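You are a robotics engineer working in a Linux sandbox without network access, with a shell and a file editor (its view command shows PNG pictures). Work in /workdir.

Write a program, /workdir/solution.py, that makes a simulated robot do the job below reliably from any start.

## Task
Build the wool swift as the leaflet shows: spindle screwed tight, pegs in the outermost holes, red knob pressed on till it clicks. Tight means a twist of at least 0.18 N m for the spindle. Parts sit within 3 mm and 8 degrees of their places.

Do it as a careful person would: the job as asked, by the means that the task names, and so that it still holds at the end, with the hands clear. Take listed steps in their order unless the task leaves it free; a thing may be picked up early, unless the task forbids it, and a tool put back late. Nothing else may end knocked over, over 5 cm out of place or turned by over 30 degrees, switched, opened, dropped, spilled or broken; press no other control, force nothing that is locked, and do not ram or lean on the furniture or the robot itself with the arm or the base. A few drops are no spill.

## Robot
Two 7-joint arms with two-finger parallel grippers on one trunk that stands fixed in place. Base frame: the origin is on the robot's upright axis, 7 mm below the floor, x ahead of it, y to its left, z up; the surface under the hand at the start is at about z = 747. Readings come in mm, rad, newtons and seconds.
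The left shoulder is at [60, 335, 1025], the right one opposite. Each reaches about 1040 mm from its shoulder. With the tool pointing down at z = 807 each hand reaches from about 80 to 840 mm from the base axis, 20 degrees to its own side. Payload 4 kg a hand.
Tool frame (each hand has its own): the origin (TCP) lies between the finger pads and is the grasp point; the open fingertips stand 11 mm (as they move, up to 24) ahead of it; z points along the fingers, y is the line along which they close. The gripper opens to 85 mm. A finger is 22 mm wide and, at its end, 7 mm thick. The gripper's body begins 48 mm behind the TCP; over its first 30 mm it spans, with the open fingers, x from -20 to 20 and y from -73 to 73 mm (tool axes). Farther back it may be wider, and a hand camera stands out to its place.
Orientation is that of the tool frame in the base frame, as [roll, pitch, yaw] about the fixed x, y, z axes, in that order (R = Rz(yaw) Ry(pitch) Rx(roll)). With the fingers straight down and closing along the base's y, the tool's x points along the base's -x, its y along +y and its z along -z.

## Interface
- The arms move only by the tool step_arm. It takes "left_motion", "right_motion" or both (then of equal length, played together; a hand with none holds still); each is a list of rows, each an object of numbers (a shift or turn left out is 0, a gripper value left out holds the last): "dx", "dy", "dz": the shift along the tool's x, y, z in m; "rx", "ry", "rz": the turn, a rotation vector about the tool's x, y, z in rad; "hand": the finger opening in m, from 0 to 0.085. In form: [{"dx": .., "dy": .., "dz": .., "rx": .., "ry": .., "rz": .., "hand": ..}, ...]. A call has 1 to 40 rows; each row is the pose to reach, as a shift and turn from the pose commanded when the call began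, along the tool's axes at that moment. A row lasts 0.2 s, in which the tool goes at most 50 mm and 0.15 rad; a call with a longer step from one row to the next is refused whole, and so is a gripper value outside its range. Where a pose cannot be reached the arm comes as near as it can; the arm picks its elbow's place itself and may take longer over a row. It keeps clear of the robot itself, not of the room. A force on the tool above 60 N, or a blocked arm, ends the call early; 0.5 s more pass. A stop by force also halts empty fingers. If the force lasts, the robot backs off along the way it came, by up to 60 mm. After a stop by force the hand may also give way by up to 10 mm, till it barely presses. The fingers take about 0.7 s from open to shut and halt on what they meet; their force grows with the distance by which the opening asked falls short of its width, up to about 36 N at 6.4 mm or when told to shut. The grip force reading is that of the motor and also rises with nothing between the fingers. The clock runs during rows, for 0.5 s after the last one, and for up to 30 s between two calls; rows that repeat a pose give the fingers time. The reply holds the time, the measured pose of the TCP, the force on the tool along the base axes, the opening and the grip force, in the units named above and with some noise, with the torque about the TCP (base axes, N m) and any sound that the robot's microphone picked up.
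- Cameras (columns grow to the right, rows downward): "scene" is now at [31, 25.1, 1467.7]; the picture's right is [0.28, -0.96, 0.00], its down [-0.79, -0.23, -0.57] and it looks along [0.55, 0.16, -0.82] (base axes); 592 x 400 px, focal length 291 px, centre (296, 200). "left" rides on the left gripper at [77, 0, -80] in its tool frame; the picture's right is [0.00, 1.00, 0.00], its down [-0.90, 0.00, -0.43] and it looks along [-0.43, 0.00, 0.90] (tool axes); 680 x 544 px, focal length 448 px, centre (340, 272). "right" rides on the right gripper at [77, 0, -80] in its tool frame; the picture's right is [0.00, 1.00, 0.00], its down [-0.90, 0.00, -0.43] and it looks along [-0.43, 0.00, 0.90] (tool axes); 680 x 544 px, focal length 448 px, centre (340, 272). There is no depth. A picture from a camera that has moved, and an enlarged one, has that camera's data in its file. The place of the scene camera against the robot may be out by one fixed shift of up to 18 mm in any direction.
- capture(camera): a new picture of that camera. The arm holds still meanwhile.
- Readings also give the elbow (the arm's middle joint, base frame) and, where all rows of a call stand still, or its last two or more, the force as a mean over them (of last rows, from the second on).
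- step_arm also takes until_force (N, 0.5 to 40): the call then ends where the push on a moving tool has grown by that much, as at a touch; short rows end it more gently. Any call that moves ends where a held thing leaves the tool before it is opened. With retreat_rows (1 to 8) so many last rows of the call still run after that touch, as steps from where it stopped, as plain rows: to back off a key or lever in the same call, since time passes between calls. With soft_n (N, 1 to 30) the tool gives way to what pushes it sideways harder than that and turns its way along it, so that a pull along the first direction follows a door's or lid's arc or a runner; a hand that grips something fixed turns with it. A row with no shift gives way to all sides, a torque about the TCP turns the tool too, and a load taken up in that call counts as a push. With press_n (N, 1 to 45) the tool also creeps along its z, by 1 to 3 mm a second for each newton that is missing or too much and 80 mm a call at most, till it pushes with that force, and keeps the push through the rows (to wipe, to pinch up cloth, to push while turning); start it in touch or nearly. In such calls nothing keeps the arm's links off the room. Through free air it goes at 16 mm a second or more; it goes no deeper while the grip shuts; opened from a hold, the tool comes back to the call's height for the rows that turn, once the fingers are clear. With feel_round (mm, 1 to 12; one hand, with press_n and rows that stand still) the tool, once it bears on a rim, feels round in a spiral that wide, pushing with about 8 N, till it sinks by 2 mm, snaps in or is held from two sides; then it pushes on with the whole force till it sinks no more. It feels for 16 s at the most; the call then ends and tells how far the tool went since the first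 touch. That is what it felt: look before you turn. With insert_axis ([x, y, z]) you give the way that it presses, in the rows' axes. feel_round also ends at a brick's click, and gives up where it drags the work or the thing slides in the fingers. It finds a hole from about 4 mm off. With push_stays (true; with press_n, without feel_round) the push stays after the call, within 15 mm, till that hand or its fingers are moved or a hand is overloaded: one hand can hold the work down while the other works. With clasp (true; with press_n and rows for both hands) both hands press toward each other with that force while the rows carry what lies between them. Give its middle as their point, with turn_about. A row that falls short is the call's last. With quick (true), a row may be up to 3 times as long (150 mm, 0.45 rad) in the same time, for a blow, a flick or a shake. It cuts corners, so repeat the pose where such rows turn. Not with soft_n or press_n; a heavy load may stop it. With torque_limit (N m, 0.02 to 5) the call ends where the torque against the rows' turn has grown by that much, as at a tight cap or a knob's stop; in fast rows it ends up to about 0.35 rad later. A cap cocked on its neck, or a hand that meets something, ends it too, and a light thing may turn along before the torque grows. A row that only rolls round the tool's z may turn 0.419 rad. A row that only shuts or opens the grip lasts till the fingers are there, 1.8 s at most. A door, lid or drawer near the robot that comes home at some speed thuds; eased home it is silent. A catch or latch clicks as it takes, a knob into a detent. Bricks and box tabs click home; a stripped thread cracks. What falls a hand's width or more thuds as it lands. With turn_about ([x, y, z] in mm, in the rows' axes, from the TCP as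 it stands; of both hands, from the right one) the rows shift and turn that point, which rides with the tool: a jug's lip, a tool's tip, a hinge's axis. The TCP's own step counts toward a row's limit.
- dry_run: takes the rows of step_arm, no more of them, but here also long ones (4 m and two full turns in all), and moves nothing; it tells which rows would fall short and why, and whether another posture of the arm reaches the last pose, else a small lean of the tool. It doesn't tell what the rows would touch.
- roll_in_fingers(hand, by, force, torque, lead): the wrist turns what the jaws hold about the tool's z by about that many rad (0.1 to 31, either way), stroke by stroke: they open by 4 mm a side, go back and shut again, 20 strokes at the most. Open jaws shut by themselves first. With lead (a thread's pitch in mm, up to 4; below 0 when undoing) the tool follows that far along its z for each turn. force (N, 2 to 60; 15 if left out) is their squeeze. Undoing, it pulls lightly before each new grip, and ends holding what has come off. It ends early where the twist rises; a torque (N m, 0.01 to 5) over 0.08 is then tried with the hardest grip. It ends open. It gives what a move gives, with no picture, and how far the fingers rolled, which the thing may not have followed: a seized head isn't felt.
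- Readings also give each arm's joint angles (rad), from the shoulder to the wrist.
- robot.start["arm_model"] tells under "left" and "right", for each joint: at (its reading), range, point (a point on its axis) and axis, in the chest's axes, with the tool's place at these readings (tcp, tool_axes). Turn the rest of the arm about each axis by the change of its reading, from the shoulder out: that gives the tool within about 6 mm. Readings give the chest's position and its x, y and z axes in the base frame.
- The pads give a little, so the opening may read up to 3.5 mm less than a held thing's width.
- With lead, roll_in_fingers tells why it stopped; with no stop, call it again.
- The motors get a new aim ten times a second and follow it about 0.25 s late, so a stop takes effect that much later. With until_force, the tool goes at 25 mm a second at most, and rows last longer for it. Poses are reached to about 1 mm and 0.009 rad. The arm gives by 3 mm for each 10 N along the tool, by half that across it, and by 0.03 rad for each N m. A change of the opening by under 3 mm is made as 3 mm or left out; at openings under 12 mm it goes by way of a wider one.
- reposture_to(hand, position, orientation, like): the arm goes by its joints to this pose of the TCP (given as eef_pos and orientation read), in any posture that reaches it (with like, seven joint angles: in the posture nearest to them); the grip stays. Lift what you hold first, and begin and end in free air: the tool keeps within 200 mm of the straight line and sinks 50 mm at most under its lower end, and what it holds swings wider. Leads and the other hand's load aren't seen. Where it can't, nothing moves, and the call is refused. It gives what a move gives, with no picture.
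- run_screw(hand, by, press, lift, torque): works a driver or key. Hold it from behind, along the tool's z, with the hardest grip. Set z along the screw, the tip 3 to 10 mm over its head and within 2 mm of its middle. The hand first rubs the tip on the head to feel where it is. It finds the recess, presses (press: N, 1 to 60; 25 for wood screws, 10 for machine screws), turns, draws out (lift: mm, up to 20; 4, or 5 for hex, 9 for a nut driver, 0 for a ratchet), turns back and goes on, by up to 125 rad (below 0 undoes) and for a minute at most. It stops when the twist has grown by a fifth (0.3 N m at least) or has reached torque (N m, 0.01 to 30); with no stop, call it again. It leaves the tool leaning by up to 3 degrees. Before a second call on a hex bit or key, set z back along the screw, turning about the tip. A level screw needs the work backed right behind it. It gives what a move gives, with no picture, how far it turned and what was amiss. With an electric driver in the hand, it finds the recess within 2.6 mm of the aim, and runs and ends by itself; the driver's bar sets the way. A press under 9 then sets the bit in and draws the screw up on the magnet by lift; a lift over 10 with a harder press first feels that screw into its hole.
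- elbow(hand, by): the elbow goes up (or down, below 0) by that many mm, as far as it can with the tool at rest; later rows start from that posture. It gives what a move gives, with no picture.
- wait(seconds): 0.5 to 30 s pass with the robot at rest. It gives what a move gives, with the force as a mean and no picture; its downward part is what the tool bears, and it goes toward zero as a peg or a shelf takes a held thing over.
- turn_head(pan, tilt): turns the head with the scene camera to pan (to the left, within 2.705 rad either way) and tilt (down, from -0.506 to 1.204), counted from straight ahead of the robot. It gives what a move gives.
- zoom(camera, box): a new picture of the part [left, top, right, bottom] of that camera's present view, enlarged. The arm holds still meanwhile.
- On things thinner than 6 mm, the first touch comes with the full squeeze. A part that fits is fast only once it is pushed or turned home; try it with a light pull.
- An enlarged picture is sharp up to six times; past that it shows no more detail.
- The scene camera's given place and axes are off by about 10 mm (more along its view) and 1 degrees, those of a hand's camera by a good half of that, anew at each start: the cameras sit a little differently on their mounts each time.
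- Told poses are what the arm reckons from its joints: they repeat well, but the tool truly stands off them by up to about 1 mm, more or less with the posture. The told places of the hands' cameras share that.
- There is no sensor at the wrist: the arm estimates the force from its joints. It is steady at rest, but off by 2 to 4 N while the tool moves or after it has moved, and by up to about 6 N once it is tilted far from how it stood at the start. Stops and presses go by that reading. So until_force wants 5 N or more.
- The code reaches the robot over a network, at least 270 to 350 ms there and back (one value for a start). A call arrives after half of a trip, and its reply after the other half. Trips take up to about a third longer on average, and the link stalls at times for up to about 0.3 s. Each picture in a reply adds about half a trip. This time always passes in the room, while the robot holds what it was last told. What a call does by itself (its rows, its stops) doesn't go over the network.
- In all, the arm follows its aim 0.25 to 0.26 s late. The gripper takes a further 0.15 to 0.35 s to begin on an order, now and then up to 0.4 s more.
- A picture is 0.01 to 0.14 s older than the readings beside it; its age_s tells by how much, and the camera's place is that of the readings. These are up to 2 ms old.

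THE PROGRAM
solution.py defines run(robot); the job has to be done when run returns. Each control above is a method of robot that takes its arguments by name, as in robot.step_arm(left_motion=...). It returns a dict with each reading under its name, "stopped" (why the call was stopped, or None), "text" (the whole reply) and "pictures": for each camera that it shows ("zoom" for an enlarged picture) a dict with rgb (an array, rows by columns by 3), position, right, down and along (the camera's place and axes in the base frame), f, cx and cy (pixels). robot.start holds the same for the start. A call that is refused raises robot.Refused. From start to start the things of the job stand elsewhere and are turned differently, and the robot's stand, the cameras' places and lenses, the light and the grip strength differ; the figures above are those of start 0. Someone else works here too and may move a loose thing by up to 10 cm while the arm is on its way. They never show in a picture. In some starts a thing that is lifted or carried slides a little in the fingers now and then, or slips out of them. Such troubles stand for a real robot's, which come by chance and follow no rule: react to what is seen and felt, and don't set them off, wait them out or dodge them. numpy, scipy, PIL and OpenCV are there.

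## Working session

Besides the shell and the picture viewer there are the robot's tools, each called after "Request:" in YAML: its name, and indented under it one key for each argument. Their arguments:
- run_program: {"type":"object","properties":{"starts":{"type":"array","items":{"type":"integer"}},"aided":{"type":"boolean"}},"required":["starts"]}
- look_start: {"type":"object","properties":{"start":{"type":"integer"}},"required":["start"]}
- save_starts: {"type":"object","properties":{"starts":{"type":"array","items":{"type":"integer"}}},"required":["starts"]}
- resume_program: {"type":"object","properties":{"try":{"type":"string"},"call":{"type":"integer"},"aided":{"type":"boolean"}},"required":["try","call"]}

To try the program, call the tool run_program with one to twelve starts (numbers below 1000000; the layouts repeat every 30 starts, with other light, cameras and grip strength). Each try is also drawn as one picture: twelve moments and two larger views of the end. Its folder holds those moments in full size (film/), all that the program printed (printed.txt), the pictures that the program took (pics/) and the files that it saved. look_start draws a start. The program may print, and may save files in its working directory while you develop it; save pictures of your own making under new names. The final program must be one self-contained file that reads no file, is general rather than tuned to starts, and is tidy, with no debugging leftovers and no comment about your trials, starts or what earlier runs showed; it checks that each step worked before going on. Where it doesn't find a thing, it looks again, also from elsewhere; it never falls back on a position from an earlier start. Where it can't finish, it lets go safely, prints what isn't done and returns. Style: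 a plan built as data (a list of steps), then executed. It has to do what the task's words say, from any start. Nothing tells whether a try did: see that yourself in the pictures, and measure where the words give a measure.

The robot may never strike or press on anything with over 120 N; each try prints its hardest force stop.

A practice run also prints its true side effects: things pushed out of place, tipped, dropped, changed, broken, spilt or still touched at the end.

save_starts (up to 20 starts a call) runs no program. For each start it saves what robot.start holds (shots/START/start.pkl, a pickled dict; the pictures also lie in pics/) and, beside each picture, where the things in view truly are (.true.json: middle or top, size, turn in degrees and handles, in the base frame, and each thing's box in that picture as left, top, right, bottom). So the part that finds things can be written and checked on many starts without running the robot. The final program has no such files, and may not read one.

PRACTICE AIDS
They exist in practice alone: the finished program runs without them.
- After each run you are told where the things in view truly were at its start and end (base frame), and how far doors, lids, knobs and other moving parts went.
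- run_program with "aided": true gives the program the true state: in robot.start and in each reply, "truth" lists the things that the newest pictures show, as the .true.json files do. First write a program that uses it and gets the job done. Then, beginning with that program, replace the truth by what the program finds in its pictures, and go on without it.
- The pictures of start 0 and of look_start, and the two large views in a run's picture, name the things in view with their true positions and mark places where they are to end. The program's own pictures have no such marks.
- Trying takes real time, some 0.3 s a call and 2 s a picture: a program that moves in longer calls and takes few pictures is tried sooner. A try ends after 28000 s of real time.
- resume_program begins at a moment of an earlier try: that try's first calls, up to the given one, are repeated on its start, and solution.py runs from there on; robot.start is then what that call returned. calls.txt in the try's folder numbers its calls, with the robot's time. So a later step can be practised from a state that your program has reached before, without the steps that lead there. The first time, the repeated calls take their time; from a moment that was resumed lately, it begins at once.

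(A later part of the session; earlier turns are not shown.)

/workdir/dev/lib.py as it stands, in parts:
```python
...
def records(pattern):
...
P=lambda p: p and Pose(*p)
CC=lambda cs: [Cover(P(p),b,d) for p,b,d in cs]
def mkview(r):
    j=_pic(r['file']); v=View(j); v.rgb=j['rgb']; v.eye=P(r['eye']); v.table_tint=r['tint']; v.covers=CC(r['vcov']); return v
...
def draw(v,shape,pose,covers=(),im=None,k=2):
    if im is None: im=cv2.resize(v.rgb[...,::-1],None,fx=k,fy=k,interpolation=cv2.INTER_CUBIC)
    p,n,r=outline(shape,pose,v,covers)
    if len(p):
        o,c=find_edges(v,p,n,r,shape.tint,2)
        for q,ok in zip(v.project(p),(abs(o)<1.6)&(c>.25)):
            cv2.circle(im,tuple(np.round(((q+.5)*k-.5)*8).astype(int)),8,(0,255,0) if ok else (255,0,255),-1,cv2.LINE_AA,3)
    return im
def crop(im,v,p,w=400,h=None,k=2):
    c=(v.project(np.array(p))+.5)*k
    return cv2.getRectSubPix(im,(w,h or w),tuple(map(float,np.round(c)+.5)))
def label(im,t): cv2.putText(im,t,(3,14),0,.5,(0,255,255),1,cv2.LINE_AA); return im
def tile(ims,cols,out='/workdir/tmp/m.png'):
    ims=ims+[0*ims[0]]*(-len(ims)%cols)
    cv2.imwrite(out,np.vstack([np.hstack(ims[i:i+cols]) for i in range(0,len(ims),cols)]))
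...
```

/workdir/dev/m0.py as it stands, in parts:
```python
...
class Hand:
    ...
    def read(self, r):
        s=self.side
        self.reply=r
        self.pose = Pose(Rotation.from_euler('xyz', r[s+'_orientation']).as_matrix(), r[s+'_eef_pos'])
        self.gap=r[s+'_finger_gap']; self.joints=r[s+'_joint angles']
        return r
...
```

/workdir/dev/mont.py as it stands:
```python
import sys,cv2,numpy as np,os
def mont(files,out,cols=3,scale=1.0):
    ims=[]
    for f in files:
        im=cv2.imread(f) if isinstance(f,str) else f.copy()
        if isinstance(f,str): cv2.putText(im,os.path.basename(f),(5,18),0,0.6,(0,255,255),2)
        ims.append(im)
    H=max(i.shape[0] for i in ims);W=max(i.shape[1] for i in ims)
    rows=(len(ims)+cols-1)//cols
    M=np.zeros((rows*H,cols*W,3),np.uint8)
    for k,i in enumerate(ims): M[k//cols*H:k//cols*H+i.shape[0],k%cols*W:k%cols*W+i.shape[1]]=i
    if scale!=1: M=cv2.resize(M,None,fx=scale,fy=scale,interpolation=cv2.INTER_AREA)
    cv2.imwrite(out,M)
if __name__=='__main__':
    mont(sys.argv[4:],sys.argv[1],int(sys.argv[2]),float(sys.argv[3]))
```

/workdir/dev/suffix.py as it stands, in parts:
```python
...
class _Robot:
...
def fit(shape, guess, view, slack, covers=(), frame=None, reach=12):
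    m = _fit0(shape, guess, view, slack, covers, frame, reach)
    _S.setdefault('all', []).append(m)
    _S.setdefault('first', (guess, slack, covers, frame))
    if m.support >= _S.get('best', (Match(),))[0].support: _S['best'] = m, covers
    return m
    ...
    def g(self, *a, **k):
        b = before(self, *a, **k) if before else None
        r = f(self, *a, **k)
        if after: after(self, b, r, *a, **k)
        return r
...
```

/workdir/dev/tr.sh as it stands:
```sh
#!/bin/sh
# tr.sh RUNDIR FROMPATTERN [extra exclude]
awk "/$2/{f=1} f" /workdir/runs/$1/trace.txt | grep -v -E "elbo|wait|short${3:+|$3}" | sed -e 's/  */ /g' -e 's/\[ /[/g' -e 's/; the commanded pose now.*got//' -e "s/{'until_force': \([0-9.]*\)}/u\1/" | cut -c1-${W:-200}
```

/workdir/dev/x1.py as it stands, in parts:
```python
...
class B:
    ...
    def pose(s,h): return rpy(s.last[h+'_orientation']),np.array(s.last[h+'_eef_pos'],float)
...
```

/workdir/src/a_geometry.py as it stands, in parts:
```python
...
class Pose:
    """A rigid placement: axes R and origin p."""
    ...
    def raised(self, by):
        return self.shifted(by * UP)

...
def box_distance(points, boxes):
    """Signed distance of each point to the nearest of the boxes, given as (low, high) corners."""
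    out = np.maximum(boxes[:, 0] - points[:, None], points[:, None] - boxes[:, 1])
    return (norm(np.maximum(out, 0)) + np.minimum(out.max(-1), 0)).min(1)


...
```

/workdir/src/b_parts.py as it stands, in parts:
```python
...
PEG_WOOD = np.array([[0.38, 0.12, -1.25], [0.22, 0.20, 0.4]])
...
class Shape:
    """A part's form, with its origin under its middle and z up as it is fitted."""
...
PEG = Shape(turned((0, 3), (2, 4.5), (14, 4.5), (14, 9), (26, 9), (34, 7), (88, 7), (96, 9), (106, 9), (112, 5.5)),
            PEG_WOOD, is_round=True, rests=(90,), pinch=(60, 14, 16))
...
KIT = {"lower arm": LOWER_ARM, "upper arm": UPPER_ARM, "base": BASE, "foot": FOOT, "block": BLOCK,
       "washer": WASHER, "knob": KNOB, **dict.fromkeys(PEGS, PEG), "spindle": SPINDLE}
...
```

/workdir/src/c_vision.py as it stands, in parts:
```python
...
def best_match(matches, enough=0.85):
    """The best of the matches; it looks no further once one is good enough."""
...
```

Request:
run_program:
  starts: [60,72,73,74]
  aided: true

```text
start 60: the program ran to its end; ended at 2005 s after 830 calls; force stops 0; side effects: none; picture: runs/044_start60/film.png
truly, at the start (base frame, mm): swift base middle [426.0, 121.0, 752.0], turned 22.0 degrees; cross foot middle [515.0, 279.0, 752.0], turned 9.0 degrees; thick washer middle [484.0, -199.0, 768.0], turned 151.0 degrees; swift arm middle [542.0, 575.0, 751.0], turned 4.0 degrees; swift arm middle [497.0, 512.0, 751.0], turned 5.0 degrees; skein peg middle [446.0, -104.0, 805.0], turned 151.0 degrees; skein peg middle [490.0, -128.0, 805.0], turned 151.0 degrees; skein peg middle [533.0, -152.0, 805.0], turned 151.0 degrees; skein peg middle [577.0, -177.0, 805.0], turned 151.0 degrees; spindle middle [591.0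, 14.0, 762.0], turned 101.0 degrees; red knob middle [543.0, -232.0, 774.0], turned -119.0 degrees; drilled block middle [494.0, -171.0, 756.0], turned -119.0 degrees
truly, at the end (base frame, mm): swift base middle [444.0, 176.0, 752.0], turned -2.0 degrees; cross foot middle [443.0, 176.0, 752.0], turned -91.0 degrees; thick washer middle [444.0, 177.0, 805.0], turned -94.0 degrees; swift arm middle [444.0, 176.0, 818.0], turned -47.0 degrees; swift arm middle [444.0, 176.0, 818.0], turned -137.0 degrees; skein peg middle [300.0, 331.0, 871.0], turned 134.0 degrees; skein peg middle [599.0, 319.0, 868.0], turned 43.0 degrees; skein peg middle [586.0, 23.0, 868.0], turned -48.0 degrees; skein peg middle [290.0, 34.0, 868.0], turned 129.0 degrees; spindle middle [444.0, 176.0, 793.0], turned 128.0 degrees; red knob middle [444.0, 176.0, 838.0], turned 20.0 degrees; drilled block middle [494.0, -172.0, 756.0], turned -119.0 degrees
cross the foot over the base: the foot is not seen in its place
cross the foot over the base: the foot is not seen in its place
cross the foot over the base: the foot is not seen in its place
push peg 3 into an outermost hole: the peg 3 is not seen in its place
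push peg 4 into an outermost hole: the peg 4 did not go down
push peg 4 into an outermost hole: the peg 4 did not go down
push peg 4 into an outermost hole: the peg 4 did not go down
The swift is built.

start 72: the program ran to its end; ended at 1923 s after 815 calls; force stops 0; side effects: none; picture: runs/044_start72/film.png
truly, at the start (base frame, mm): swift base middle [482.0, 136.0, 744.0], turned -97.0 degrees; cross foot middle [497.0, 321.0, 744.0], turned -4.0 degrees; thick washer middle [499.0, -231.0, 760.0], turned -171.0 degrees; swift arm middle [526.0, 397.0, 743.0], turned -1.0 degrees; swift arm middle [532.0, 476.0, 743.0], turned 3.0 degrees; skein peg middle [410.0, -180.0, 797.0], turned -171.0 degrees; skein peg middle [459.0, -172.0, 797.0], turned -171.0 degrees; skein peg middle [508.0, -164.0, 797.0], turned -171.0 degrees; skein peg middle [558.0, -156.0, 797.0], turned -171.0 degrees; spindle middle [355.0, -13.0, 754.0], turned 21.0 degrees; red knob middle [565.0, -221.0, 766.0], turned -81.0 degrees; drilled block middle [489.0, -203.0, 748.0], turned -81.0 degrees; leaflet middle [728.0, 50.0, 868.0], turned -91.0 degrees
truly, at the end (base frame, mm): swift base middle [388.0, 163.0, 744.0], turned -46.0 degrees; cross foot middle [388.0, 163.0, 744.0], turned 44.0 degrees; thick washer middle [388.0, 164.0, 798.0], turned -46.0 degrees; swift arm middle [387.0, 163.0, 810.0], turned -2.0 degrees; swift arm middle [387.0, 163.0, 810.0], turned -91.0 degrees; skein peg middle [177.0, 169.0, 860.0], turned 103.0 degrees; skein peg middle [393.0, 373.0, 860.0], turned 13.0 degrees; skein peg middle [595.0, 157.0, 866.0], turned -75.0 degrees; skein peg middle [382.0, -46.0, 860.0], turned -122.0 degrees; spindle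 middle [388.0, 163.0, 785.0], turned 30.0 degrees; red knob middle [388.0, 163.0, 830.0], turned -73.0 degrees; drilled block middle [489.0, -204.0, 748.0], turned -80.0 degrees; wool ball middle [810.0, -441.0, 765.0], turned -130.0 degrees
press the knob on till it clicks: the right fingers did not close on the part
push peg 4 into an outermost hole: the peg 4 did not go down
push peg 4 into an outermost hole: the peg 4 did not go down
push peg 4 into an outermost hole: the peg 4 did not go down
push peg 4 into an outermost hole: the peg 4 did not go down
The swift is built.

start 73: the program ran to its end; ended at 1635 s after 683 calls; force stops 0; side effects: none; picture: runs/044_start73/film.png
truly, at the start (base frame, mm): swift base middle [482.0, 123.0, 746.0], turned 78.0 degrees; cross foot middle [709.0, 254.0, 746.0], turned -12.0 degrees; thick washer middle [575.0, -356.0, 761.0], turned -153.0 degrees; swift arm middle [600.0, 440.0, 745.0], turned 176.0 degrees; swift arm middle [575.0, 360.0, 745.0], turned 4.0 degrees; skein peg middle [474.0, -333.0, 799.0], turned -153.0 degrees; skein peg middle [519.0, -311.0, 799.0], turned -153.0 degrees; skein peg middle [564.0, -289.0, 799.0], turned -153.0 degrees; skein peg middle [609.0, -266.0, 799.0], turned -153.0 degrees; spindle middle [537.0, -126.0, 755.0], turned 121.0 degrees; red knob middle [635.0, -326.0, 768.0], turned -63.0 degrees; drilled block middle [557.0, -331.0, 750.0], turned -63.0 degrees; leaflet middle [811.0, -49.0, 870.0], turned -77.0 degrees
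truly, at the end (base frame, mm): swift base middle [449.0, 56.0, 746.0], turned 41.0 degrees; cross foot middle [449.0, 56.0, 746.0], turned -47.0 degrees; thick washer middle [449.0, 56.0, 799.0], turned -61.0 degrees; swift arm middle [449.0, 56.0, 812.0], turned 86.0 degrees; swift arm middle [449.0, 56.0, 812.0], turned 176.0 degrees; skein peg middle [239.0, 70.0, 866.0], turned 86.0 degrees; skein peg middle [463.0, 266.0, 862.0], turned 12.0 degrees; skein peg middle [658.0, 43.0, 862.0], turned -94.0 degrees; skein peg middle [434.0, -154.0, 862.0], turned -97.0 degrees; spindle middle [449.0, 56.0, 786.0], turned -8.0 degrees; red knob middle [449.0, 56.0, 832.0], turned 26.0 degrees; drilled block middle [557.0, -331.0, 750.0], turned -63.0 degrees
cross the foot over the base: the foot is not seen in its place
push peg 4 into an outermost hole: the peg 4 did not go down
push peg 4 into an outermost hole: the peg 4 did not go down
push peg 4 into an outermost hole: the peg 4 did not go down
The swift is built.

start 74: the program ran to its end; ended at 2457 s after 899 calls; force stops 0; side effects: none; picture: runs/044_start74/film.png
truly, at the start (base frame, mm): swift base middle [502.0, 9.0, 744.0], turned -161.0 degrees; cross foot middle [539.0, 130.0, 744.0], turned -163.0 degrees; thick washer middle [649.0, -329.0, 759.0], turned -173.0 degrees; swift arm middle [589.0, 253.0, 743.0], turned -1.0 degrees; swift arm middle [551.0, 353.0, 743.0], turned 1.0 degrees; skein peg middle [561.0, -275.0, 797.0], turned -173.0 degrees; skein peg middle [611.0, -269.0, 797.0], turned -173.0 degrees; skein peg middle [660.0, -262.0, 797.0], turned -173.0 degrees; skein peg middle [710.0, -256.0, 797.0], turned -173.0 degrees; spindle middle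 [454.0, -134.0, 753.0], turned -173.0 degrees; red knob middle [715.0, -321.0, 766.0], turned -83.0 degrees; drilled block middle [640.0, -300.0, 748.0], turned -83.0 degrees; leaflet middle [870.0, -92.0, 868.0], turned -78.0 degrees
truly, at the end (base frame, mm): swift base middle [477.0, -73.0, 744.0], turned -159.0 degrees; cross foot middle [477.0, -73.0, 744.0], turned 113.0 degrees; swift arm middle [477.0, -73.0, 810.0], turned 159.0 degrees; swift arm middle [477.0, -74.0, 810.0], turned -111.0 degrees; skein peg middle [551.0, 123.0, 860.0], turned 24.0 degrees; skein peg middle [284.0, 2.0, 860.0], turned 103.0 degrees; skein peg middle [398.0, -273.0, 861.0], turned -175.0 degrees; skein peg middle [465.0, -316.0, 744.0], turned -33.0 degrees; spindle middle [477.0, -73.0, 784.0], turned 139.0 degrees; red knob middle [476.0, -73.0, 831.0], turned 28.0 degrees; drilled block middle [640.0, -300.0, 748.0], turned -82.0 degrees
cross the foot over the base: the left hand was stopped: stopped in row 5 (left hand): the held thing left the tool; the commanded pose is now the measured one
push peg 4 into an outermost hole: the peg 4 did not go down
push peg 4 into an outermost hole: the base is nowhere to be seen
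push peg 4 into an outermost hole: the peg 4 is not seen in its place
push peg 4 into an outermost hole: the lower arm is not where it was
push peg 4 into an outermost hole: the lower arm is not where it was
push peg 4 into an outermost hole: the lower arm is not where it was
push peg 4 into an outermost hole: the lower arm is not where it was
push peg 4 into an outermost hole: the lower arm is not where it was
Not done: push peg 4 into an outermost hole; press the knob on again if it has popped off; stand clear
```

```bash
cd /workdir && cat tmp/tint.out; W=200 sh dev/tr.sh 044_start72 "STEP push peg 1" "pick|see block|examine|step l" | head -75
```

```text
352
[[0.45, 0.28, -0.65], [0.16, 0.35, 1.2]] support [0.16 0.26 0.5  0.65 0.77 0.93] err [0.85 1.69 2.47 3.75] bad [0.54 0.82 0.98 1.  ]
[[0.4, 0.24, -0.65], [0.16, 0.35, 1.2]] support [0.17 0.26 0.53 0.68 0.82 0.95] err [0.86 1.68 2.5  3.76] bad [0.55 0.83 0.98 1.  ]
[[0.42, 0.24, -0.6], [0.175, 0.38, 1.3]] support [0.17 0.26 0.53 0.66 0.8  0.94] err [0.86 1.69 2.49 3.78] bad [0.55 0.83 0.98 1.  ]
[[0.38, 0.2, -0.6], [0.15, 0.4, 1.4]] support [0.16 0.27 0.54 0.67 0.83 0.95] err [0.85 1.68 2.52 3.77] bad [0.55 0.83 0.98 1.  ]
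367 967 STEP push peg 1 into an outermost hole cpu 90
371 979 see lower arm ok 0.99 [381.5 163.5 802.2] h44.5 t0.1 d [0.2 0.4 -0. ] [-0. 0. -0.1] ERR [0.5 -0.5 0.2]
383 1004 see peg 1 ok 0.68 [410.3 -181.7 741.3] h-80.8 t1.3 d [-0. -0.1 -0. ] [-0.8 0.3 -0. ] ERR [0.4 -0.5 0.3]
385 1010 step r [411.2, -180.3, 808.9] F [1.8, -1.2, 0.5] g 36.3 u8 
387 1013 step r [410.3, -179.9, 811.3] F [1.7, 0.6, 3.4] g 13.5 
388 1014 insert peg 1
391 1020 see peg 1 HELD ok 1.00 [359.1 -33.9 838.8] h-75.5 t0.7 d [1.4 0. 0.5] [-0. 0.9 -0. ] ERR [1.5 0.9 1.8]
391 1020 see lower arm ok 1.00 [381.9 164.2 802.2] h89.6 t0.0 d [0.4 0.8 -0. ] [0.1 -0. 0. ] ERR [0.9 0.2 0.2]
398 1033 step r [379.6, -46.0, 872.4] F [0.3, 0.2, 3.2] g 13.5 u9 ["stopped in row 17 (right hand): touch"]
402 1037 SAG 1.6 ['0.99', '0.96', '0.95', '0.27'] hand 1.0 r 134 [('arm', '', 0), ('arm', '', 180), ('peg', [-2.0, -0.0, -1.0], 0)]
402 1037 inserted [380.3 -45.7 874.1] h14.4 t1.0 [0.3 1. ]
408 1049 see lower arm ok 0.88 [382.2 164.4 802.2] h89.4 t0.3 d [0.3 0.1 -0. ] [-0.3 0. -0.3] ERR [0.2 0.4 0.2]
408 1049 see peg 1 ok 0.79 [379.9 -45.6 805.3] h-75.4 t0.4 d [0. 0. -0.] [-0.3 0.3 -0. ] ERR [0.2 -0.3 -1.7]
408 1049 MEASURE peg 1 [0.1 -0. ]
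410 1053 STEP push peg 2 into an outermost hole cpu 93
414 1065 see upper arm ok 0.98 [382.2 163.3 802.2] h-1.8 t0.3 d [-0. -1.1 0. ] [-0. -0. -1.2] ERR [0.2 0.3 0.2]
424 1090 see peg 2 ok 0.66 [459.6 -173.6 741.3] h-80.8 t0.7 d [-0.1 -0. -0. ] [-0.3 0.4 -0. ] ERR [1. -0.1 0.3]
429 1100 step r [460.6, -172.7, 809.0] F [0.8, 0.6, 1.8] g 35.6 u8 
433 1105 step r [459.9, -172.8, 810.7] F [0.2, -0.1, 2.4] g 13.5 
434 1107 insert peg 2
436 1112 see peg 2 HELD ok 1.00 [359.3 -34.4 837.3] h-75.4 t0.7 d [0.6 0. 0.2] [-0. 0.4 -0. ] ERR [0.7 0.3 1.3]
436 1112 FAULT miss [-1.3 2.9 0. ]
436 1112 see upper arm ok 1.00 [382.2 164. 802.2] h89.3 t0.3 d [0.1 0.7 -0. ] [0.1 -0. -0.3] ERR [0.2 -0. 0.2]
442 1122 step r [380.7, -49.0, 882.9] F [0.1, -1.7, 3.0] g 13.5 u9 ["stopped in row 10 (right hand): touch"]
446 1126 SAG 1.6 ['1.00'] hand 13.6 r 135 [('arm', '', 0), ('arm', '', 179), ('peg', [-0.0, -3.0, 12.0], 1)]
448 1130 step r [380.4, -48.9, 886.2] F [-1.0, -1.8, 7.6] g 13.5 {'press_n': 8} 
450 1133 step r [380.6, -48.9, 880.8] F [0.5, -0.4, 0.8] g 13.5 u9 ["stopped in row 8 (right hand): touch"]
454 1137 SAG 4.3 ['0.99', '1.00'] hand 11.4 r 135 [('arm', '', 0), ('arm', '', 179), ('peg', [1.0, -3.0, 10.0], 1)]
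456 1144 step r [380.5, -46.3, 870.5] F [1.5, -2.0, 1.4] g 13.5 {'press_n': 8, 'feel_round': 5} ['the right tool went since the first touch: [-0.4, 1.9, -14.2]', 'stopped in row 5 (right hand): it san
458 1146 step r [380.9, -46.1, 869.6] F [0.0, -3.9, 5.1] g 13.5 u9 
460 1148 SAG 4.4 ['1.00'] hand -3.3 r 135 [('arm', '', 0), ('arm', '', 179), ('peg', [1.0, -1.0, -4.0], 1)]
460 1148 inserted [380.7 -45.9 869. ] h14.6 t0.7 [2.7 -3.3]
465 1157 see upper arm ok 0.90 [383.2 163.3 802.2] h89.4 t0.8 d [1. -0.7 -0.1] [0.6 -0. 0.2] ERR [1.2 0.2 0.2]
465 1157 see peg 2 ok 0.83 [381.1 -46.7 801.2] h-75.7 t0.3 d [-0. -0. -0.3] [0.3 -0.1 0. ] ERR [1. -1. 0.2]
465 1157 MEASURE peg 2 [0.1 -0.3]
467 1162 STEP push peg 3 into an outermost hole cpu 95
471 1172 see lower arm ok 0.98 [382.9 163. 802.2] h178.6 t0.3 d [-0.3 -0.3 0. ] [-0. 0. -2.2] ERR [0.9 0. 0.2]
481 1197 see peg 3 ok 0.64 [509. -165.7 741.3] h-80.8 t0.6 d [-0.1 -0. -0. ] [-0.3 0.6 -0. ] ERR [1.2 -0.1 0.3]
483 1203 step r [509.1, -164.5, 809.3] F [0.7, -2.5, 1.4] g 35.6 u8 
484 1205 step r [509.7, -164.5, 811.0] F [-0.2, -1.9, 4.4] g 13.5 
485 1207 insert peg 3
487 1212 see peg 3 HELD ok 0.99 [359.5 -35. 836.2] h-75.4 t0.4 d [-0.1 -0. -0. ] [0. 0. 0.] ERR [1.4 0.7 1.2]
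487 1212 FAULT miss [-3.5 -2.8 0. ]
487 1212 see lower arm ok 1.00 [383.2 162.7 802.2] h-90.6 t0.0 d [0.3 -0.3 0. ] [-0.3 0. -0.2] ERR [0.2 0.7 0.2]
493 1223 step r [384.7, -44.5, 879.8] F [0.4, -3.8, 0.6] g 13.5 u9 ['heard: pop', "stopped in row 13 (right hand): touch"]
498 1228 SAG 3.1 ['0.99', '0.98', '0.95', '0.24'] hand 11.6 r 86 [('arm', '', 1), ('arm', '', 179), ('peg', [2.0, 3.0, 11.0], 0)]
500 1232 step r [384.8, -44.0, 884.4] F [-0.4, -3.4, 8.1] g 13.5 {'press_n': 8} 
502 1236 step r [384.8, -43.5, 877.0] F [-0.7, -0.5, 2.8] g 13.5 u9 ["stopped in row 11 (right hand): touch"]
507 1241 SAG 10.6 ['0.88', '0.97', '0.98', '0.85'] hand 5.6 r 86 [('arm', '', 3), ('arm', '', 177), ('peg', [2.0, 3.0, 5.0], 0)]
509 1256 step r [379.6, -46.5, 874.3] F [-0.3, -3.6, -0.9] g 13.5 {'press_n': 8, 'feel_round': 5} ['the right tool went since the first touch: [-5.0, -2.8, -7.0]', 'stopped in row 5 (right hand): it s
511 1259 step r [380.0, -46.5, 869.8] F [-0.6, -1.9, 4.1] g 13.5 u9 
513 1260 SAG 10.9 ['0.86', '0.88', '0.94', '0.91'] hand -3.0 r 85 [('arm', '', 3), ('arm', '', 177), ('peg', [-2.0, 0.0, -4.0], 0)]
513 1260 inserted [380. -46.6 869.4] h14.5 t0.3 [4.9 -3. ]
519 1271 see lower arm ok 0.91 [384.1 161.2 802. ] h-90.7 t1.6 d [1. -1.5 -0.2] [1.6 -0. -0.1] ERR [0.1 -1. -1. ]
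519 1271 see peg 3 ok 0.76 [381.4 -48.7 799. ] h-75.6 t0.4 d [-0. 0. 0.9] [-0.2 -0.3 0. ] ERR [2.1 -1.5 -2. ]
519 1271 MEASURE peg 3 [0.4 0.9]
521 1275 STEP push peg 4 into an outermost hole cpu 99
526 1288 see upper arm ok 0.98 [384. 162.7 802. ] h179.3 t1.7 d [-0.1 1.5 0. ] [-0. -0.2 1.4] ERR [0.1 -0.5 0. ]
538 1315 see peg 4 ok 0.82 [558.4 -157.7 741.3] h-80.8 t0.9 d [-0.1 -0.1 -0. ] [-0.7 0.8 -0. ] ERR [1.2 0.2 0.3]
541 1323 step r [557.9, -155.9, 809.7] F [0.2, -1.1, 1.2] g 36.3 u8 
546 1329 step r [558.3, -156.1, 809.4] F [0.4, -0.5, -0.2] g 15.8 
547 1331 insert peg 4
549 1337 see peg 4 HELD ok 1.00 [360.5 -34.7 838.6] h-90.1 t1.7 d [-0.1 -0.1 -0. ] [0. -0. -0.] ERR [1. 0.1 -0.4]
549 1337 FAULT miss [-3.2 -6.2 0. ]
549 1337 see upper arm ok 1.00 [384.1 163.2 802. ] h-90.8 t1.7 d [0.1 0.5 -0. ] [0.2 -0. -0.4] ERR [0.3 0.2 0. ]
553 1346 step r [387.0, -40.2, 876.7] F [-0.3, -2.1, 1.1] g 15.8 u9 ["stopped in row 16 (right hand): touch"]
558 1351 SAG 6.8 ['0.94', '0.98', '0.97', '0.54'] hand 7.4 r 85 [('arm', '', 0), ('arm', '', 178), ('peg', [3.0, 6.0, 8.0], 1)]
560 1355 step r [387.6, -39.9, 882.4] F [-0.4, -3.6, 8.0] g 15.8 {'press_n': 8} 
562 1359 step r [387.6, -39.3, 876.0] F [0.9, -1.4, 1.6] g 15.8 u9 ["stopped in row 9 (right hand): touch"]
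564 1360 SAG 12.6 ['0.59', '0.92', '0.98', '0.97'] hand 1.7 r 85 [('arm', '', 0), ('arm', '', 177), ('peg', [3.0, 6.0, 2.0], 1)]
566 1365 step r [387.2, -40.1, 870.6] F [1.5, -1.0, 1.9] g 15.8 {'press_n': 8, 'feel_round': 5} ['the right tool went since the first touch: [-0.7, -0.2, -4.3]', 'heard: pop', 'stopped in row 5 (right
570 1370 step r [387.6, -39.6, 872.8] F [0.0, -1.4, 7.9] g 15.8 u9 
572 1371 SAG 16.1 ['0.26', '0.85', '0.92', '0.97'] hand -1.2 r 85 [('arm', '', 0), ('arm', '', 176), ('peg', [3.0, 6.0, -1.0], 1)]
572 1371 TROUBLE the peg 4 did not go down
584 1401 see base ok 1.00 [384.6 162.9 735.3] h134.2 t0.0 d [0.5 -0.3 0.3] [0. 0. -0.4] ERR [-0.4 -0.1 0.3]
```

```bash
cd /workdir && W=175 sh dev/tr.sh 044_start72 "^572 .*TROUBLE" "pick|see block|examine|step l|insert |see (base|foot)|press_n': 8|u9" | sed -e "s/\['0.*'\] hand/hand/" -e "s/('arm', '', \([0-9]*\))/\1/g" | head -60
```

```text
572 1371 TROUBLE the peg 4 did not go down
589 1410 see upper arm ok 0.99 [384.5 162.4 802.3] h-90.9 t1.6 d [-0.1 -0.5 -0. ] [0. -0. 0.3] ERR [-0.3 0.4 0.3]
596 1432 see peg 4 HELD FAIL 0.46 [363.8 -24.5 828.7] h-105.7 t1.9 d [-5.4 -0.6 12.1] [0. -0.4 0.1] ERR [-9.3 -4.3 -12.4]
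596 1432 see upper arm ok 1.00 [384.8 162.8 802.3] h-90.9 t1.6 d [0.3 0.5 -0. ] [0.3 -0. -0.1] ERR [0. -0.1 0.3]
603 1444 step r [387.8, -41.9, 882.5] F [-2.1, 0.0, 2.4] g 15.8 u9 ["stopped in row 11 (right hand): touch"]
607 1448 SAG 1.9 hand 11.8 r 135 [0, 179, ('peg', [3.0, 5.0, 12.0], 1)]
611 1456 step r [388.0, -41.6, 879.0] F [1.2, -0.5, 2.5] g 15.8 u9 ["stopped in row 10 (right hand): touch"]
615 1460 SAG 5.2 hand 8.9 r 135 [0, 178, ('peg', [3.0, 5.0, 9.0], 1)]
620 1484 step r [391.8, -37.6, 878.2] F [-0.8, -0.8, 2.2] g 15.8 u9 ["stopped in row 8 (right hand): touch"]
624 1488 SAG 6.8 hand 7.2 r 135 [0, 178, ('peg', [7.0, 9.0, 7.0], 1)]
624 1488 TROUBLE the peg 4 did not go down
644 1535 see upper arm ok 1.00 [385.5 162.5 802.3] h-90.8 t1.6 d [-0.7 -1. -0. ] [-0.2 0. 0.3] ERR [-0.2 -0.5 0.3]
653 1559 see peg 4 HELD FAIL 0.49 [370.7 -24.6 839.8] h-121.1 t3.9 d [0.8 -1. -1.5] [0.2 -2.5 0.1] ERR [-1.6 -3.6 0.6]
653 1559 see upper arm ok 0.97 [386. 163. 802.3] h-90.9 t1.6 d [0.5 0.5 -0. ] [0.2 -0. 0.1] ERR [0.2 -0. 0.3]
660 1572 step r [390.0, -43.6, 881.6] F [-1.5, -1.0, 3.0] g 15.8 u9 ["stopped in row 11 (right hand): touch"]
664 1576 SAG 3.0 hand 11.5 r 135 [0, 179, ('peg', [5.0, 4.0, 13.0], 1)]
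668 1583 step r [390.7, -43.3, 881.2] F [-1.4, -2.6, 2.4] g 15.8 u9 ["stopped in row 7 (right hand): touch"]
672 1587 SAG 3.4 hand 9.9 r 135 [0, 179, ('peg', [5.0, 4.0, 11.0], 1)]
677 1611 step r [388.4, -47.8, 878.6] F [-0.5, -2.9, 2.1] g 15.8 u9 ["stopped in row 6 (right hand): touch"]
681 1615 SAG 6.7 hand 6.5 r 135 [0, 178, ('peg', [4.0, -1.0, 8.0], 1)]
681 1615 TROUBLE the peg 4 did not go down
699 1657 see upper arm ok 0.99 [386. 162.3 802.3] h-90.9 t1.6 d [-0.5 -0.9 -0. ] [-0.2 0. -0. ] ERR [0.3 0.3 0.3]
708 1683 see peg 4 HELD FAIL 0.48 [374.2 -28.1 844.9] h-135.6 t6.2 d [5.5 -0.9 -6.7] [0.1 7.5 0.1] ERR [-7.4 -0.3 5.6]
708 1683 see upper arm ok 0.99 [386.4 162.3 802.3] h-90.8 t1.6 d [0.4 0.1 -0. ] [0.2 -0. 0.2] ERR [0.6 0.4 0.3]
715 1695 step r [391.9, -46.1, 881.9] F [-0.5, -1.0, 2.3] g 15.8 u9 ["stopped in row 11 (right hand): touch"]
719 1699 SAG 3.0 hand 11.0 r 135 [0, 179, ('peg', [6.0, 2.0, 11.0], 1)]
723 1706 step r [392.5, -46.0, 880.5] F [-1.3, -2.4, 1.8] g 15.8 u9 ["stopped in row 7 (right hand): touch"]
727 1710 SAG 3.6 hand 9.1 r 135 [0, 178, ('peg', [6.0, 2.0, 9.0], 1)]
732 1734 step r [389.8, -50.0, 876.7] F [1.2, -2.3, 2.1] g 15.8 u9 ["stopped in row 8 (right hand): touch"]
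736 1738 SAG 8.2 hand 5.6 r 135 [0, 178, ('peg', [5.0, -1.0, 6.0], 1)]
736 1738 TROUBLE the peg 4 did not go down
754 1780 see upper arm ok 1.00 [386.3 161.9 802.3] h-91.2 t1.6 d [-0.5 -0.3 -0. ] [-0. 0. -0.2] ERR [-0.5 -0.1 0.3]
764 1805 see peg 4 HELD FAIL 0.47 [438.8 -42.6 845.3] h-31.1 t6.7 d [4.8 -1.2 -6.8] [0.2 7. 0.1] ERR [2.6 -7.1 5. ]
764 1805 see upper arm ok 1.00 [386.7 163. 802.3] h-91.1 t1.6 d [0.4 1.1 -0. ] [0.2 -0. 0. ] ERR [-0.1 -0. 0.3]
770 1817 step r [381.3, -41.2, 882.1] F [2.6, -0.4, 2.0] g 15.8 u9 ["stopped in row 10 (right hand): touch"]
774 1820 SAG 1.3 hand 11.9 r 133 [0, 179, ('peg', [-4.0, 5.0, 13.0], 2)]
778 1828 step r [381.4, -40.8, 880.7] F [0.4, -0.3, 4.2] g 15.8 u9 ["stopped in row 7 (right hand): touch"]
782 1832 SAG 2.5 hand 10.3 r 133 [0, 179, ('peg', [-3.0, 5.0, 11.0], 1)]
786 1854 step r [383.1, -46.8, 868.4] F [0.4, -1.5, 1.8] g 15.8 u9 
788 1856 SAG 4.8 hand -4.3 r 134 [0, 179, ('peg', [-1.0, -1.0, -3.0], 1)]
788 1856 inserted [383.3 -46.9 868.1] h73.9 t1.2 [6.5 -4.3]
794 1868 see upper arm ok 0.87 [387.3 162.6 802.3] h-91.2 t1.7 d [0.6 -0.5 -0. ] [0.4 -0. -0.1] ERR [0.5 -0.5 0.3]
794 1868 see peg 4 ok 0.77 [383. -47.4 801.9] h-31.1 t0.2 d [0. -0. -0.5] [0.2 0.1 0. ] ERR [0.1 0.5 0.9]
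794 1868 MEASURE peg 4 [0.4 -0.5]
796 1872 STEP press the knob on again if it has popped off cpu 117
802 1887 see lower arm ok 0.98 [387.5 163. 802.1] h-1.7 t0.0 d [0.2 0.4 -0.2] [-0. -1.6 -0.4] ERR [0.5 -0. 0.1]
802 1887 see upper arm ok 0.84 [387.7 162.8 802.1] h-91.7 t0.3 d [0.2 -0.1 -0. ] [-0.2 0. -0.1] ERR [0.7 -0.2 0.1]
802 1887 see knob ok 1.00 [387.8 162.8 819.2] h178.7 t0.3 d [0.1 -0. -1.4] [0.1 0.3 -0. ] ERR [-0.2 -0.2 0.2]
802 1887 MEASURE knob [0.1 -1.4]
805 1900 step r [388.3, 163.8, 890.8] F [-0.5, -0.9, 1.5] g 0.0 
809 1907 step r [387.7, 163.2, 865.1] F [0.7, -1.1, 3.1] g 0.0 u6 
810 1911 step r [388.0, 164.0, 864.8] F [-5.5, -9.5, 35.0] g 0.0 {'press_n': 35} ['heard: snap']
812 1915 STEP stand clear cpu 118
815 1923 END cpu 118
```

```bash
cd /workdir && export OMP_NUM_THREADS=1 OPENBLAS_NUM_THREADS=1; grep -H -B1 "MEASURE peg" runs/044*/trace.txt | grep -v '^--' | sed -e 's/  */ /g' -e 's/runs.//' -e 's/.trace.txt//' | awk '/see/{a=$0; sub(/\[.*ERR/,"ERR",a)} /MEAS/{print a, $(NF-2), $(NF-1), $NF}'; cat > tmp/q.py <<'E'
exec(open('/workdir/dev/lib.py').read())
ims=[]
for run,n in (('044_start72',519),('044_start72',465),('044_start72',408)):
    rs=[r for r in records(run) if r['n']==n]; v=mkview(rs[0]); im=None
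    for r in rs: im=draw(v,KIT[r['name']],P(r['pose']),CC(r['covers']),im)
    ims.append(label(crop(im,v,P(r['pose'])@(0,0,45),500,600),'%s %d'%(run,n)))
tile(ims,3)
E
python tmp/q.py
```

```text
044_start60-421 1113 see peg 1 ok 0.78 ERR [ 4.9 -1.5 4.2] 1 [0.8 1.5]
044_start60-479 1230 see peg 2 ok 0.86 ERR [ 4.5 -0.6 5.7] 2 [0.7 5.7]
044_start60-490 1254 see peg 2 ok 0.87 ERR [ 1.5 -1. 0.8] [ 0.6 -0.6]
044_start60-583 1458 see peg 3 ok 0.85 ERR [-0.7 -0.2 -0.2] 3 [0.6 1.2]
044_start60-811 1959 see peg 4 ok 0.79 ERR [ 0.7 -0.5 0.9] [ 0. -0.3]
044_start72-408 1049 see peg 1 ok 0.79 ERR [ 0.2 -0.3 -1.7] 0.1 -0. ]
044_start72-465 1157 see peg 2 ok 0.83 ERR [ 1. -1. 0.2] [ 0.1 -0.3]
044_start72-519 1271 see peg 3 ok 0.76 ERR [ 2.1 -1.5 -2. ] 3 [0.4 0.9]
044_start72-794 1868 see peg 4 ok 0.77 ERR [0.1 0.5 0.9] [ 0.4 -0.5]
044_start73-331 889 see peg 1 ok 0.75 ERR [ 0.9 -0.3 -2.5] [0.1 1. ]
044_start73-378 983 see peg 2 ok 0.90 ERR [ 0.3 0.2 -0.5] 2 [0.2 0.1]
044_start73-437 1107 see peg 3 ok 0.93 ERR [ 1.7 -0.6 0.7] [ 0.3 -0.9]
044_start73-658 1581 see peg 4 ok 0.85 ERR [-4.2 2.6 2.2] [ 0.1 -0.5]
044_start74-351 943 see peg 1 ok 0.83 ERR [ 0.8 1.1 -3.9] 1 [0.3 0.9]
044_start74-408 1066 see peg 2 ok 1.00 ERR [ 0.8 -1.3 -0.2] [0.2 1. ]
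044_start74-466 1187 see peg 3 ok 0.99 ERR [ 0.5 -0.2 -1.3] [ 0.1 -0.2]
```

View /workdir/tmp/m.png

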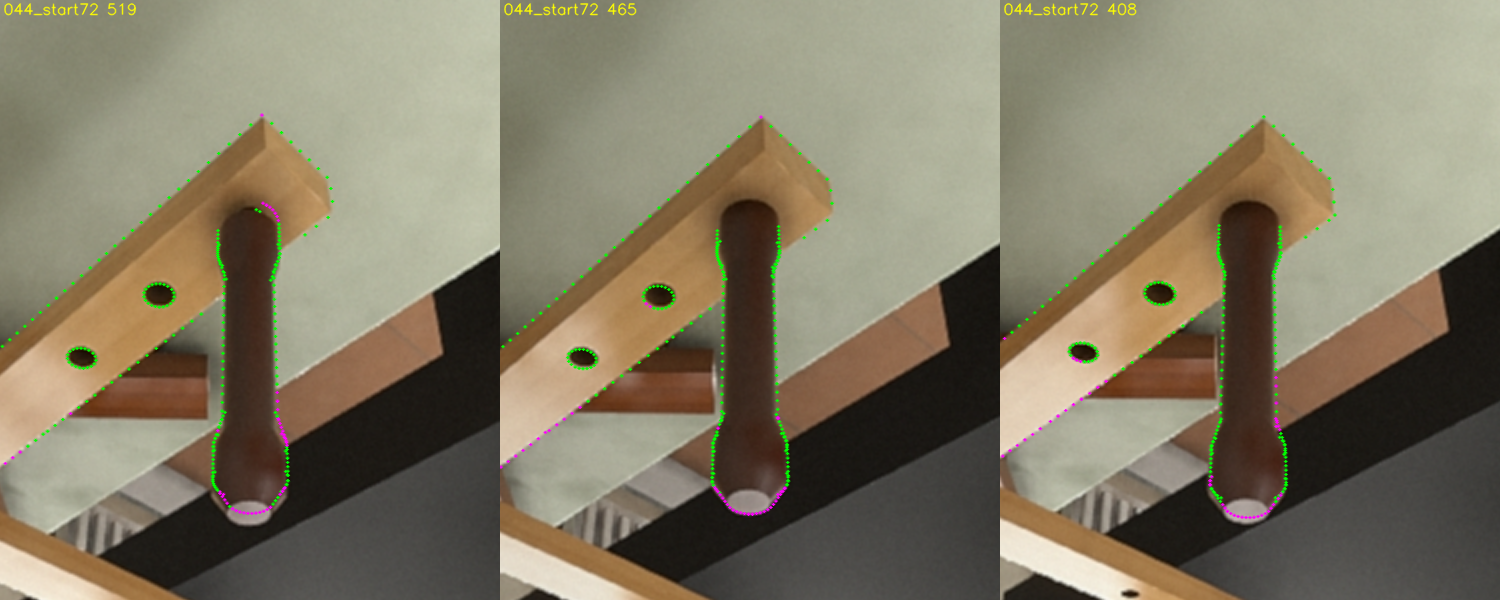

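```bash
cd /workdir && export OMP_NUM_THREADS=1 OPENBLAS_NUM_THREADS=1; cat > tmp/q.py <<'E'
exec(open('/workdir/dev/lib.py').read())
TOP=Shape(PEG.pieces[2:],PEG_WOOD,is_round=True)
COL=Shape(PEG.pieces[2:4],PEG_WOOD,faint=PEG.pieces[4:],is_round=True)
o=[]
for r in records('04[134]*'):
    if r['name'].startswith('peg') and not r['held'] and abs(r['slack'][2]-2)<.01:
        v=mkview(r); g=P(r['guess']); cov=[c for c in CC(r['covers']) if box_distance(c.pose.inv@g@np.array([[0,0,5.]]),c.boxes)[0]>0]
        row=[(P(r['pose']).p-g.p)[2]]
        for sh in (TOP,COL):
            m=best_match((fit(sh,g.raised(u),[v],(.3,.3,5,2,2,0),cov,Pose()) for u in (0,4,8)),enough=1); row+=[(m.pose.p-g.p)[2],m.support]
        if r['run']<'044': o.append(row)
        else: print(r['run'],r['n'],np.array(row))
o=np.array(o); print(len(o)); print(np.percentile(o,[0,2,10,50,90,98,100],axis=0))
E
python tmp/q.py; grep -H -B2 "TROUBLE the foot is not seen" runs/044*/trace.txt | grep see\  | sed -e 's/  */ /g' | cut -c1-180
```

```text
044_start60 421 [ 1.48  3.15  0.61 -0.08  0.73]
044_start60 479 [5.74 4.51 0.73 0.94 0.79]
044_start60 490 [-6.36 -2.1   0.68 -4.94  0.92]
044_start60 549 [-1.76 -2.01  0.44 -2.76  0.84]
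044_start60 583 [-3.   -3.9   0.82 -2.52  0.87]
044_start60 811 [-0.27 -0.7   0.76 -0.68  0.91]
044_start72 408 [-0.03 -0.05  0.83 -0.07  1.  ]
044_start72 465 [-0.28 -0.97  0.85 -1.03  1.  ]
044_start72 519 [0.89 2.97 0.86 3.52 1.  ]
044_start72 794 [-0.53 -0.76  0.83 -1.49  1.  ]
044_start73 331 [1.01 4.09 0.89 3.66 1.  ]
044_start73 378 [ 0.07  0.56  0.92 -0.36  1.  ]
044_start73 437 [-0.87 -0.48  0.97 -0.76  1.  ]
044_start73 658 [-0.52  0.15  0.85 -0.81  1.  ]
044_start74 351 [0.89 2.67 0.94 1.04 1.  ]
044_start74 408 [0.97 1.04 1.   0.36 1.  ]
044_start74 466 [-0.22  0.89  0.99 -0.52  1.  ]
044_start74 807 [3.41 3.48 0.13 3.81 0.22]
91
[[-1.89 -3.18  0.   -3.2   0.09]
 [-1.11 -1.17  0.78 -2.35  0.76]
 [-0.01  0.12  0.84 -0.23  0.87]
 [ 0.69  1.15  0.95  0.43  1.  ]
 [ 1.02  2.01  0.99  1.25  1.  ]
 [ 2.25  2.86  1.    1.82  1.  ]
 [ 7.5   8.    1.    2.01  1.  ]]
runs/044_start60/trace.txt-115 294 see base FAIL 0.62 [445.2 181.3 743.3] h-0.6 t0.0 d [ 4.5 1.4 -0. ] [ 0. 0. -0.2] ERR [5.2 1.3 0.3]
runs/044_start60/trace.txt-133 326 see peg 4 ok 0.88 [ 576.9 -180. 749.3] h-119.2 t1.1 d [-0. -0. 0.] [-0.2 0.2 -0. ] ERR [-0.6 -2.1 0.3]
runs/044_start60/trace.txt-135 331 see base FAIL 0.62 [435.5 178. 743.6] h-0.5 t0.0 d [-4.9 -0.9 0.3] [ 0. 0. -0.2] ERR [-4.5 -2. 0.6]
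runs/044_start60/trace.txt-157 377 see base FAIL 0.63 [445. 181.6 743.5] h-0.6 t0.0 d [4.9 2.6 0.1] [ 0. 0. -0.2] ERR [5. 1.6 0.5]
runs/044_start73/trace.txt-105 253 see base FAIL 0.51 [441.7 58.5 736.9] h44.8 t0.0 d [ 0.6 -2.3 -0.2] [ 0. 0. -0.1] ERR [-0.3 -1.5 -0.1]
```

```bash
cd /workdir && for r in 044_start73 044_start60 043_start60; do echo == $r; W=190 sh dev/tr.sh $r "STEP push peg 1" "pick|see block|examine|insert " | sed -e "s/\['0.*'\] hand/hand/" -e "s/('arm', '', \([0-9]*\))/\1/g" | awk '/STEP push peg 2/{exit} {print}'; done; grep -E "^3(1[6-9]|2[0-9]) " runs/044_start73/joints.txt
```

```text
== 044_start73
295 820 STEP push peg 1 into an outermost hole cpu 66
298 828 see upper arm ok 0.99 [442.9 58. 804. ] h-94.0 t0.2 d [0.8 -0.2 -0. ] [-0.1 0. -0.2] ERR [-0.1 0. -0. ]
301 837 step l [451.7, 192.9, 825.4] F [-0.3, -0.1, 2.6] g 52.5 u8 
303 840 step l [451.9, 192.7, 825.6] F [0.2, 0.7, 1.9] g 30.1 
307 846 see peg 1 ok 0.93 [476. -331.9 743.1] h-63.2 t0.7 d [0. 0. 0.] [0.4 -0.1 0. ] ERR [1.4 0.8 0.1]
309 853 step r [474.9, -332.6, 811.3] F [-0.9, 0.9, 1.4] g 36.4 u8 
314 859 step r [475.7, -331.9, 813.0] F [-0.4, 1.0, 5.2] g 13.6 
317 866 see peg 1 HELD ok 0.98 [408.8 -139.3 840.5] h-92.9 t0.2 d [-1. 0.1 -0.3] [-0. -0.5 -0. ] ERR [0.8 0.5 2.5]
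317 866 see upper arm ok 0.99 [442.4 58.3 804. ] h-93.0 t0.2 d [-0.5 0.3 0. ] [-0. 0. 0.2] ERR [-0.6 0.3 -0. ]
323 877 step r [431.3, -151.1, 877.8] F [0.1, 1.9, 2.9] g 13.6 u9 ["stopped in row 14 (right hand): touch"]
326 880 SAG 2.8 hand 4.3 r 135 [0, 180, ('peg', [-0.0, 0.0, 3.0], 0)]
326 880 inserted [431.8 -151.4 878.5] h-3.0 t0.9 [0.4 4.3]
331 889 see upper arm ok 0.98 [442.5 58.1 804. ] h-93.1 t0.3 d [0.1 -0.2 -0. ] [0.2 -0. -0.1] ERR [0.4 0.1 -0. ]
331 889 see peg 1 ok 0.75 [431.2 -151.6 806.5] h-93.0 t0.4 d [-0. 0. 1.] [-0.3 -0.3 0. ] ERR [0.9 -0.3 -2.5]
331 889 MEASURE peg 1 [0.1 1. ]
== 044_start60
373 1019 STEP push peg 1 into an outermost hole cpu 83
375 1022 see lower arm ok 0.94 [441.6 179.2 810.1] h27.6 t0.2 d [0.8 0.3 0. ] [-0. 0. -0.1] ERR [0.6 -0.7 0.1]
377 1030 step l [560.7, 241.9, 831.4] F [0.9, 1.0, -0.8] g 52.5 u8 
379 1032 step l [561.0, 241.9, 831.7] F [1.0, 1.1, -0.7] g 30.1 
384 1043 see peg 1 ok 0.95 [445.3 -105.1 749.3] h-119.2 t0.9 d [-0. 0. -0.] [-0. 0.2 -0. ] ERR [0.1 -0.9 0.3]
387 1050 step r [446.7, -105.4, 817.4] F [0.4, -0.6, 1.7] g 36.5 u8 
391 1055 step r [445.9, -104.8, 817.2] F [0.3, -0.2, 1.5] g 15.7 
394 1064 see peg 1 HELD ok 0.96 [283.5 10.8 844.2] h-47.7 t5.6 d [-3.1 -0.8 1.9] [0.1 -5.7 0. ] ERR [2.6 1.4 -2.1]
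394 1064 see lower arm ok 0.97 [441.4 179.1 810. ] h42.2 t0.0 d [-0.2 -0.2 -0. ] [0.1 -0.1 -0.2] ERR [0.4 -0.9 0. ]
397 1072 step r [282.1, 35.1, 886.8] F [0.4, -1.4, 2.5] g 15.7 u9 ["stopped in row 15 (right hand): touch"]
402 1077 SAG 4.1 hand 9.0 r 135 [1, 179, ('peg', [-3.0, -2.0, 11.0], 6)]
404 1081 step r [283.1, 35.5, 892.0] F [-0.9, -2.7, 8.4] g 15.7 {'press_n': 8} 
406 1085 step r [282.5, 35.7, 885.9] F [0.5, -2.1, 1.3] g 15.7 u9 ["stopped in row 9 (right hand): touch"]
410 1089 SAG 6.1 hand 5.4 r 136 [2, 178, ('peg', [-3.0, -1.0, 8.0], 6)]
412 1099 step r [281.6, 32.1, 875.5] F [2.2, -1.9, 3.0] g 15.7 {'press_n': 8, 'feel_round': 5} ['the right tool went since the first touch: [-0.9, -2.9, -13.5]', 'stopped in row 5 (right han
414 1102 step r [281.5, 32.1, 876.6] F [2.5, -2.7, -0.4] g 15.7 u9 
416 1103 SAG 5.6 hand -5.3 r 136 [2, 178, ('peg', [-4.0, -4.0, -3.0], 7)]
416 1103 inserted [282. 32.3 876.9] h42.2 t5.8 [2.7 -5.3]
421 1113 see lower arm ok 0.77 [442. 178.8 810. ] h42.7 t0.3 d [0.6 -0.3 -0. ] [0.2 -0.3 0.6] ERR [-0. -0.2 -1. ]
421 1113 see peg 1 ok 0.78 [287.7 36.3 812.4] h-47.8 t4.0 d [-0. 0. 1.5] [3.9 -0.8 0. ] ERR [4.9 -1.5 4.2]
421 1113 MEASURE peg 1 [0.8 1.5]
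== 043_start60
383 1056 STEP push peg 1 into an outermost hole cpu 99
385 1058 see lower arm ok 0.94 [442.2 180.3 810.1] h28.8 t0.2 d [1. 0.2 -0. ] [-0. 0.1 -0.2] ERR [0.3 0.3 0.1]
388 1068 step l [560.1, 245.6, 830.2] F [0.6, 1.1, 1.4] g 52.0 u8 
393 1074 step l [560.1, 244.8, 830.9] F [1.1, 0.5, 0.9] g 30.1 
398 1085 see peg 1 ok 0.95 [445.4 -105.2 749.4] h-119.2 t0.8 d [0. -0. 0.] [-0.1 -0. 0. ] ERR [0.1 -0.8 0.4]
399 1090 step r [446.1, -104.9, 817.9] F [0.2, -0.6, -0.1] g 36.0 u8 
400 1091 step r [446.3, -104.3, 818.5] F [-0.1, 0.0, 1.1] g 13.6 
403 1100 see peg 1 HELD ok 0.99 [339.3 7.3 846.4] h-46.1 t0.2 d [0.7 -0. 0.3] [0. 0.4 -0. ] ERR [1.1 0.3 1.4]
403 1100 see lower arm ok 0.85 [441.7 180. 810.1] h43.5 t0.1 d [-0.5 -0.3 -0. ] [0.1 -0.1 -0.4] ERR [0.7 -1. 0.1]
406 1108 step r [288.8, 35.6, 878.5] F [0.3, -0.3, 7.7] g 13.6 u9 
409 1112 inserted [288.8 35.6 878.5] h43.3 t0.1 [0.5 -2.5]
414 1122 see lower arm ok 0.92 [441.2 179.8 810.1] h43.3 t0.3 d [-0.5 -0.3 0. ] [-0.1 0.2 -0.1] ERR [0.2 -1.2 0.1]
414 1122 see peg 1 ok 0.79 [288.5 35.6 813.9] h-46.5 t0.5 d [-0. -0. 0.8] [0.2 -0.5 0. ] ERR [-3. -0.5 -5.1]
414 1122 MEASURE peg 1 [0.2 0.8]
316 step_arm r 29 21 1 108 0 50 -31 | 409 -139 908 | 196 -260 1417
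318 step_arm r 27 23 1 106 0 50 -29 | 432 -152 904 | 209 -260 1412
319 step_arm r 27 24 1 107 0 49 -28 | 431 -151 893 | 216 -258 1409
320 step_arm r 27 24 1 107 0 48 -28 | 432 -151 893 | 215 -258 1409
321 step_arm r 27 24 1 107 0 48 -28 | 432 -151 893 | 215 -258 1409
322 step_arm r 27 24 1 107 0 48 -28 | 432 -151 893 | 215 -258 1409
323 step_arm r 27 26 1 108 0 46 -29 | 431 -151 878 | 224 -252 1404
324 wait r 27 26 1 108 0 46 -29 | 432 -151 878 | 224 -252 1404
325 step_arm l 21 32 3 110 -2 38 76 | 450 193 827 | 267 255 1384
327 step_arm r 27 25 1 108 0 46 -29 | 431 -151 879 | 224 -252 1404
328 step_arm r 27 19 1 101 0 59 -29 | 432 -151 954 | 186 -272 1422
329 step_arm r 6 35 7 76 -25 92 -41 | 485 -197 993 | 299 -309 1370
```

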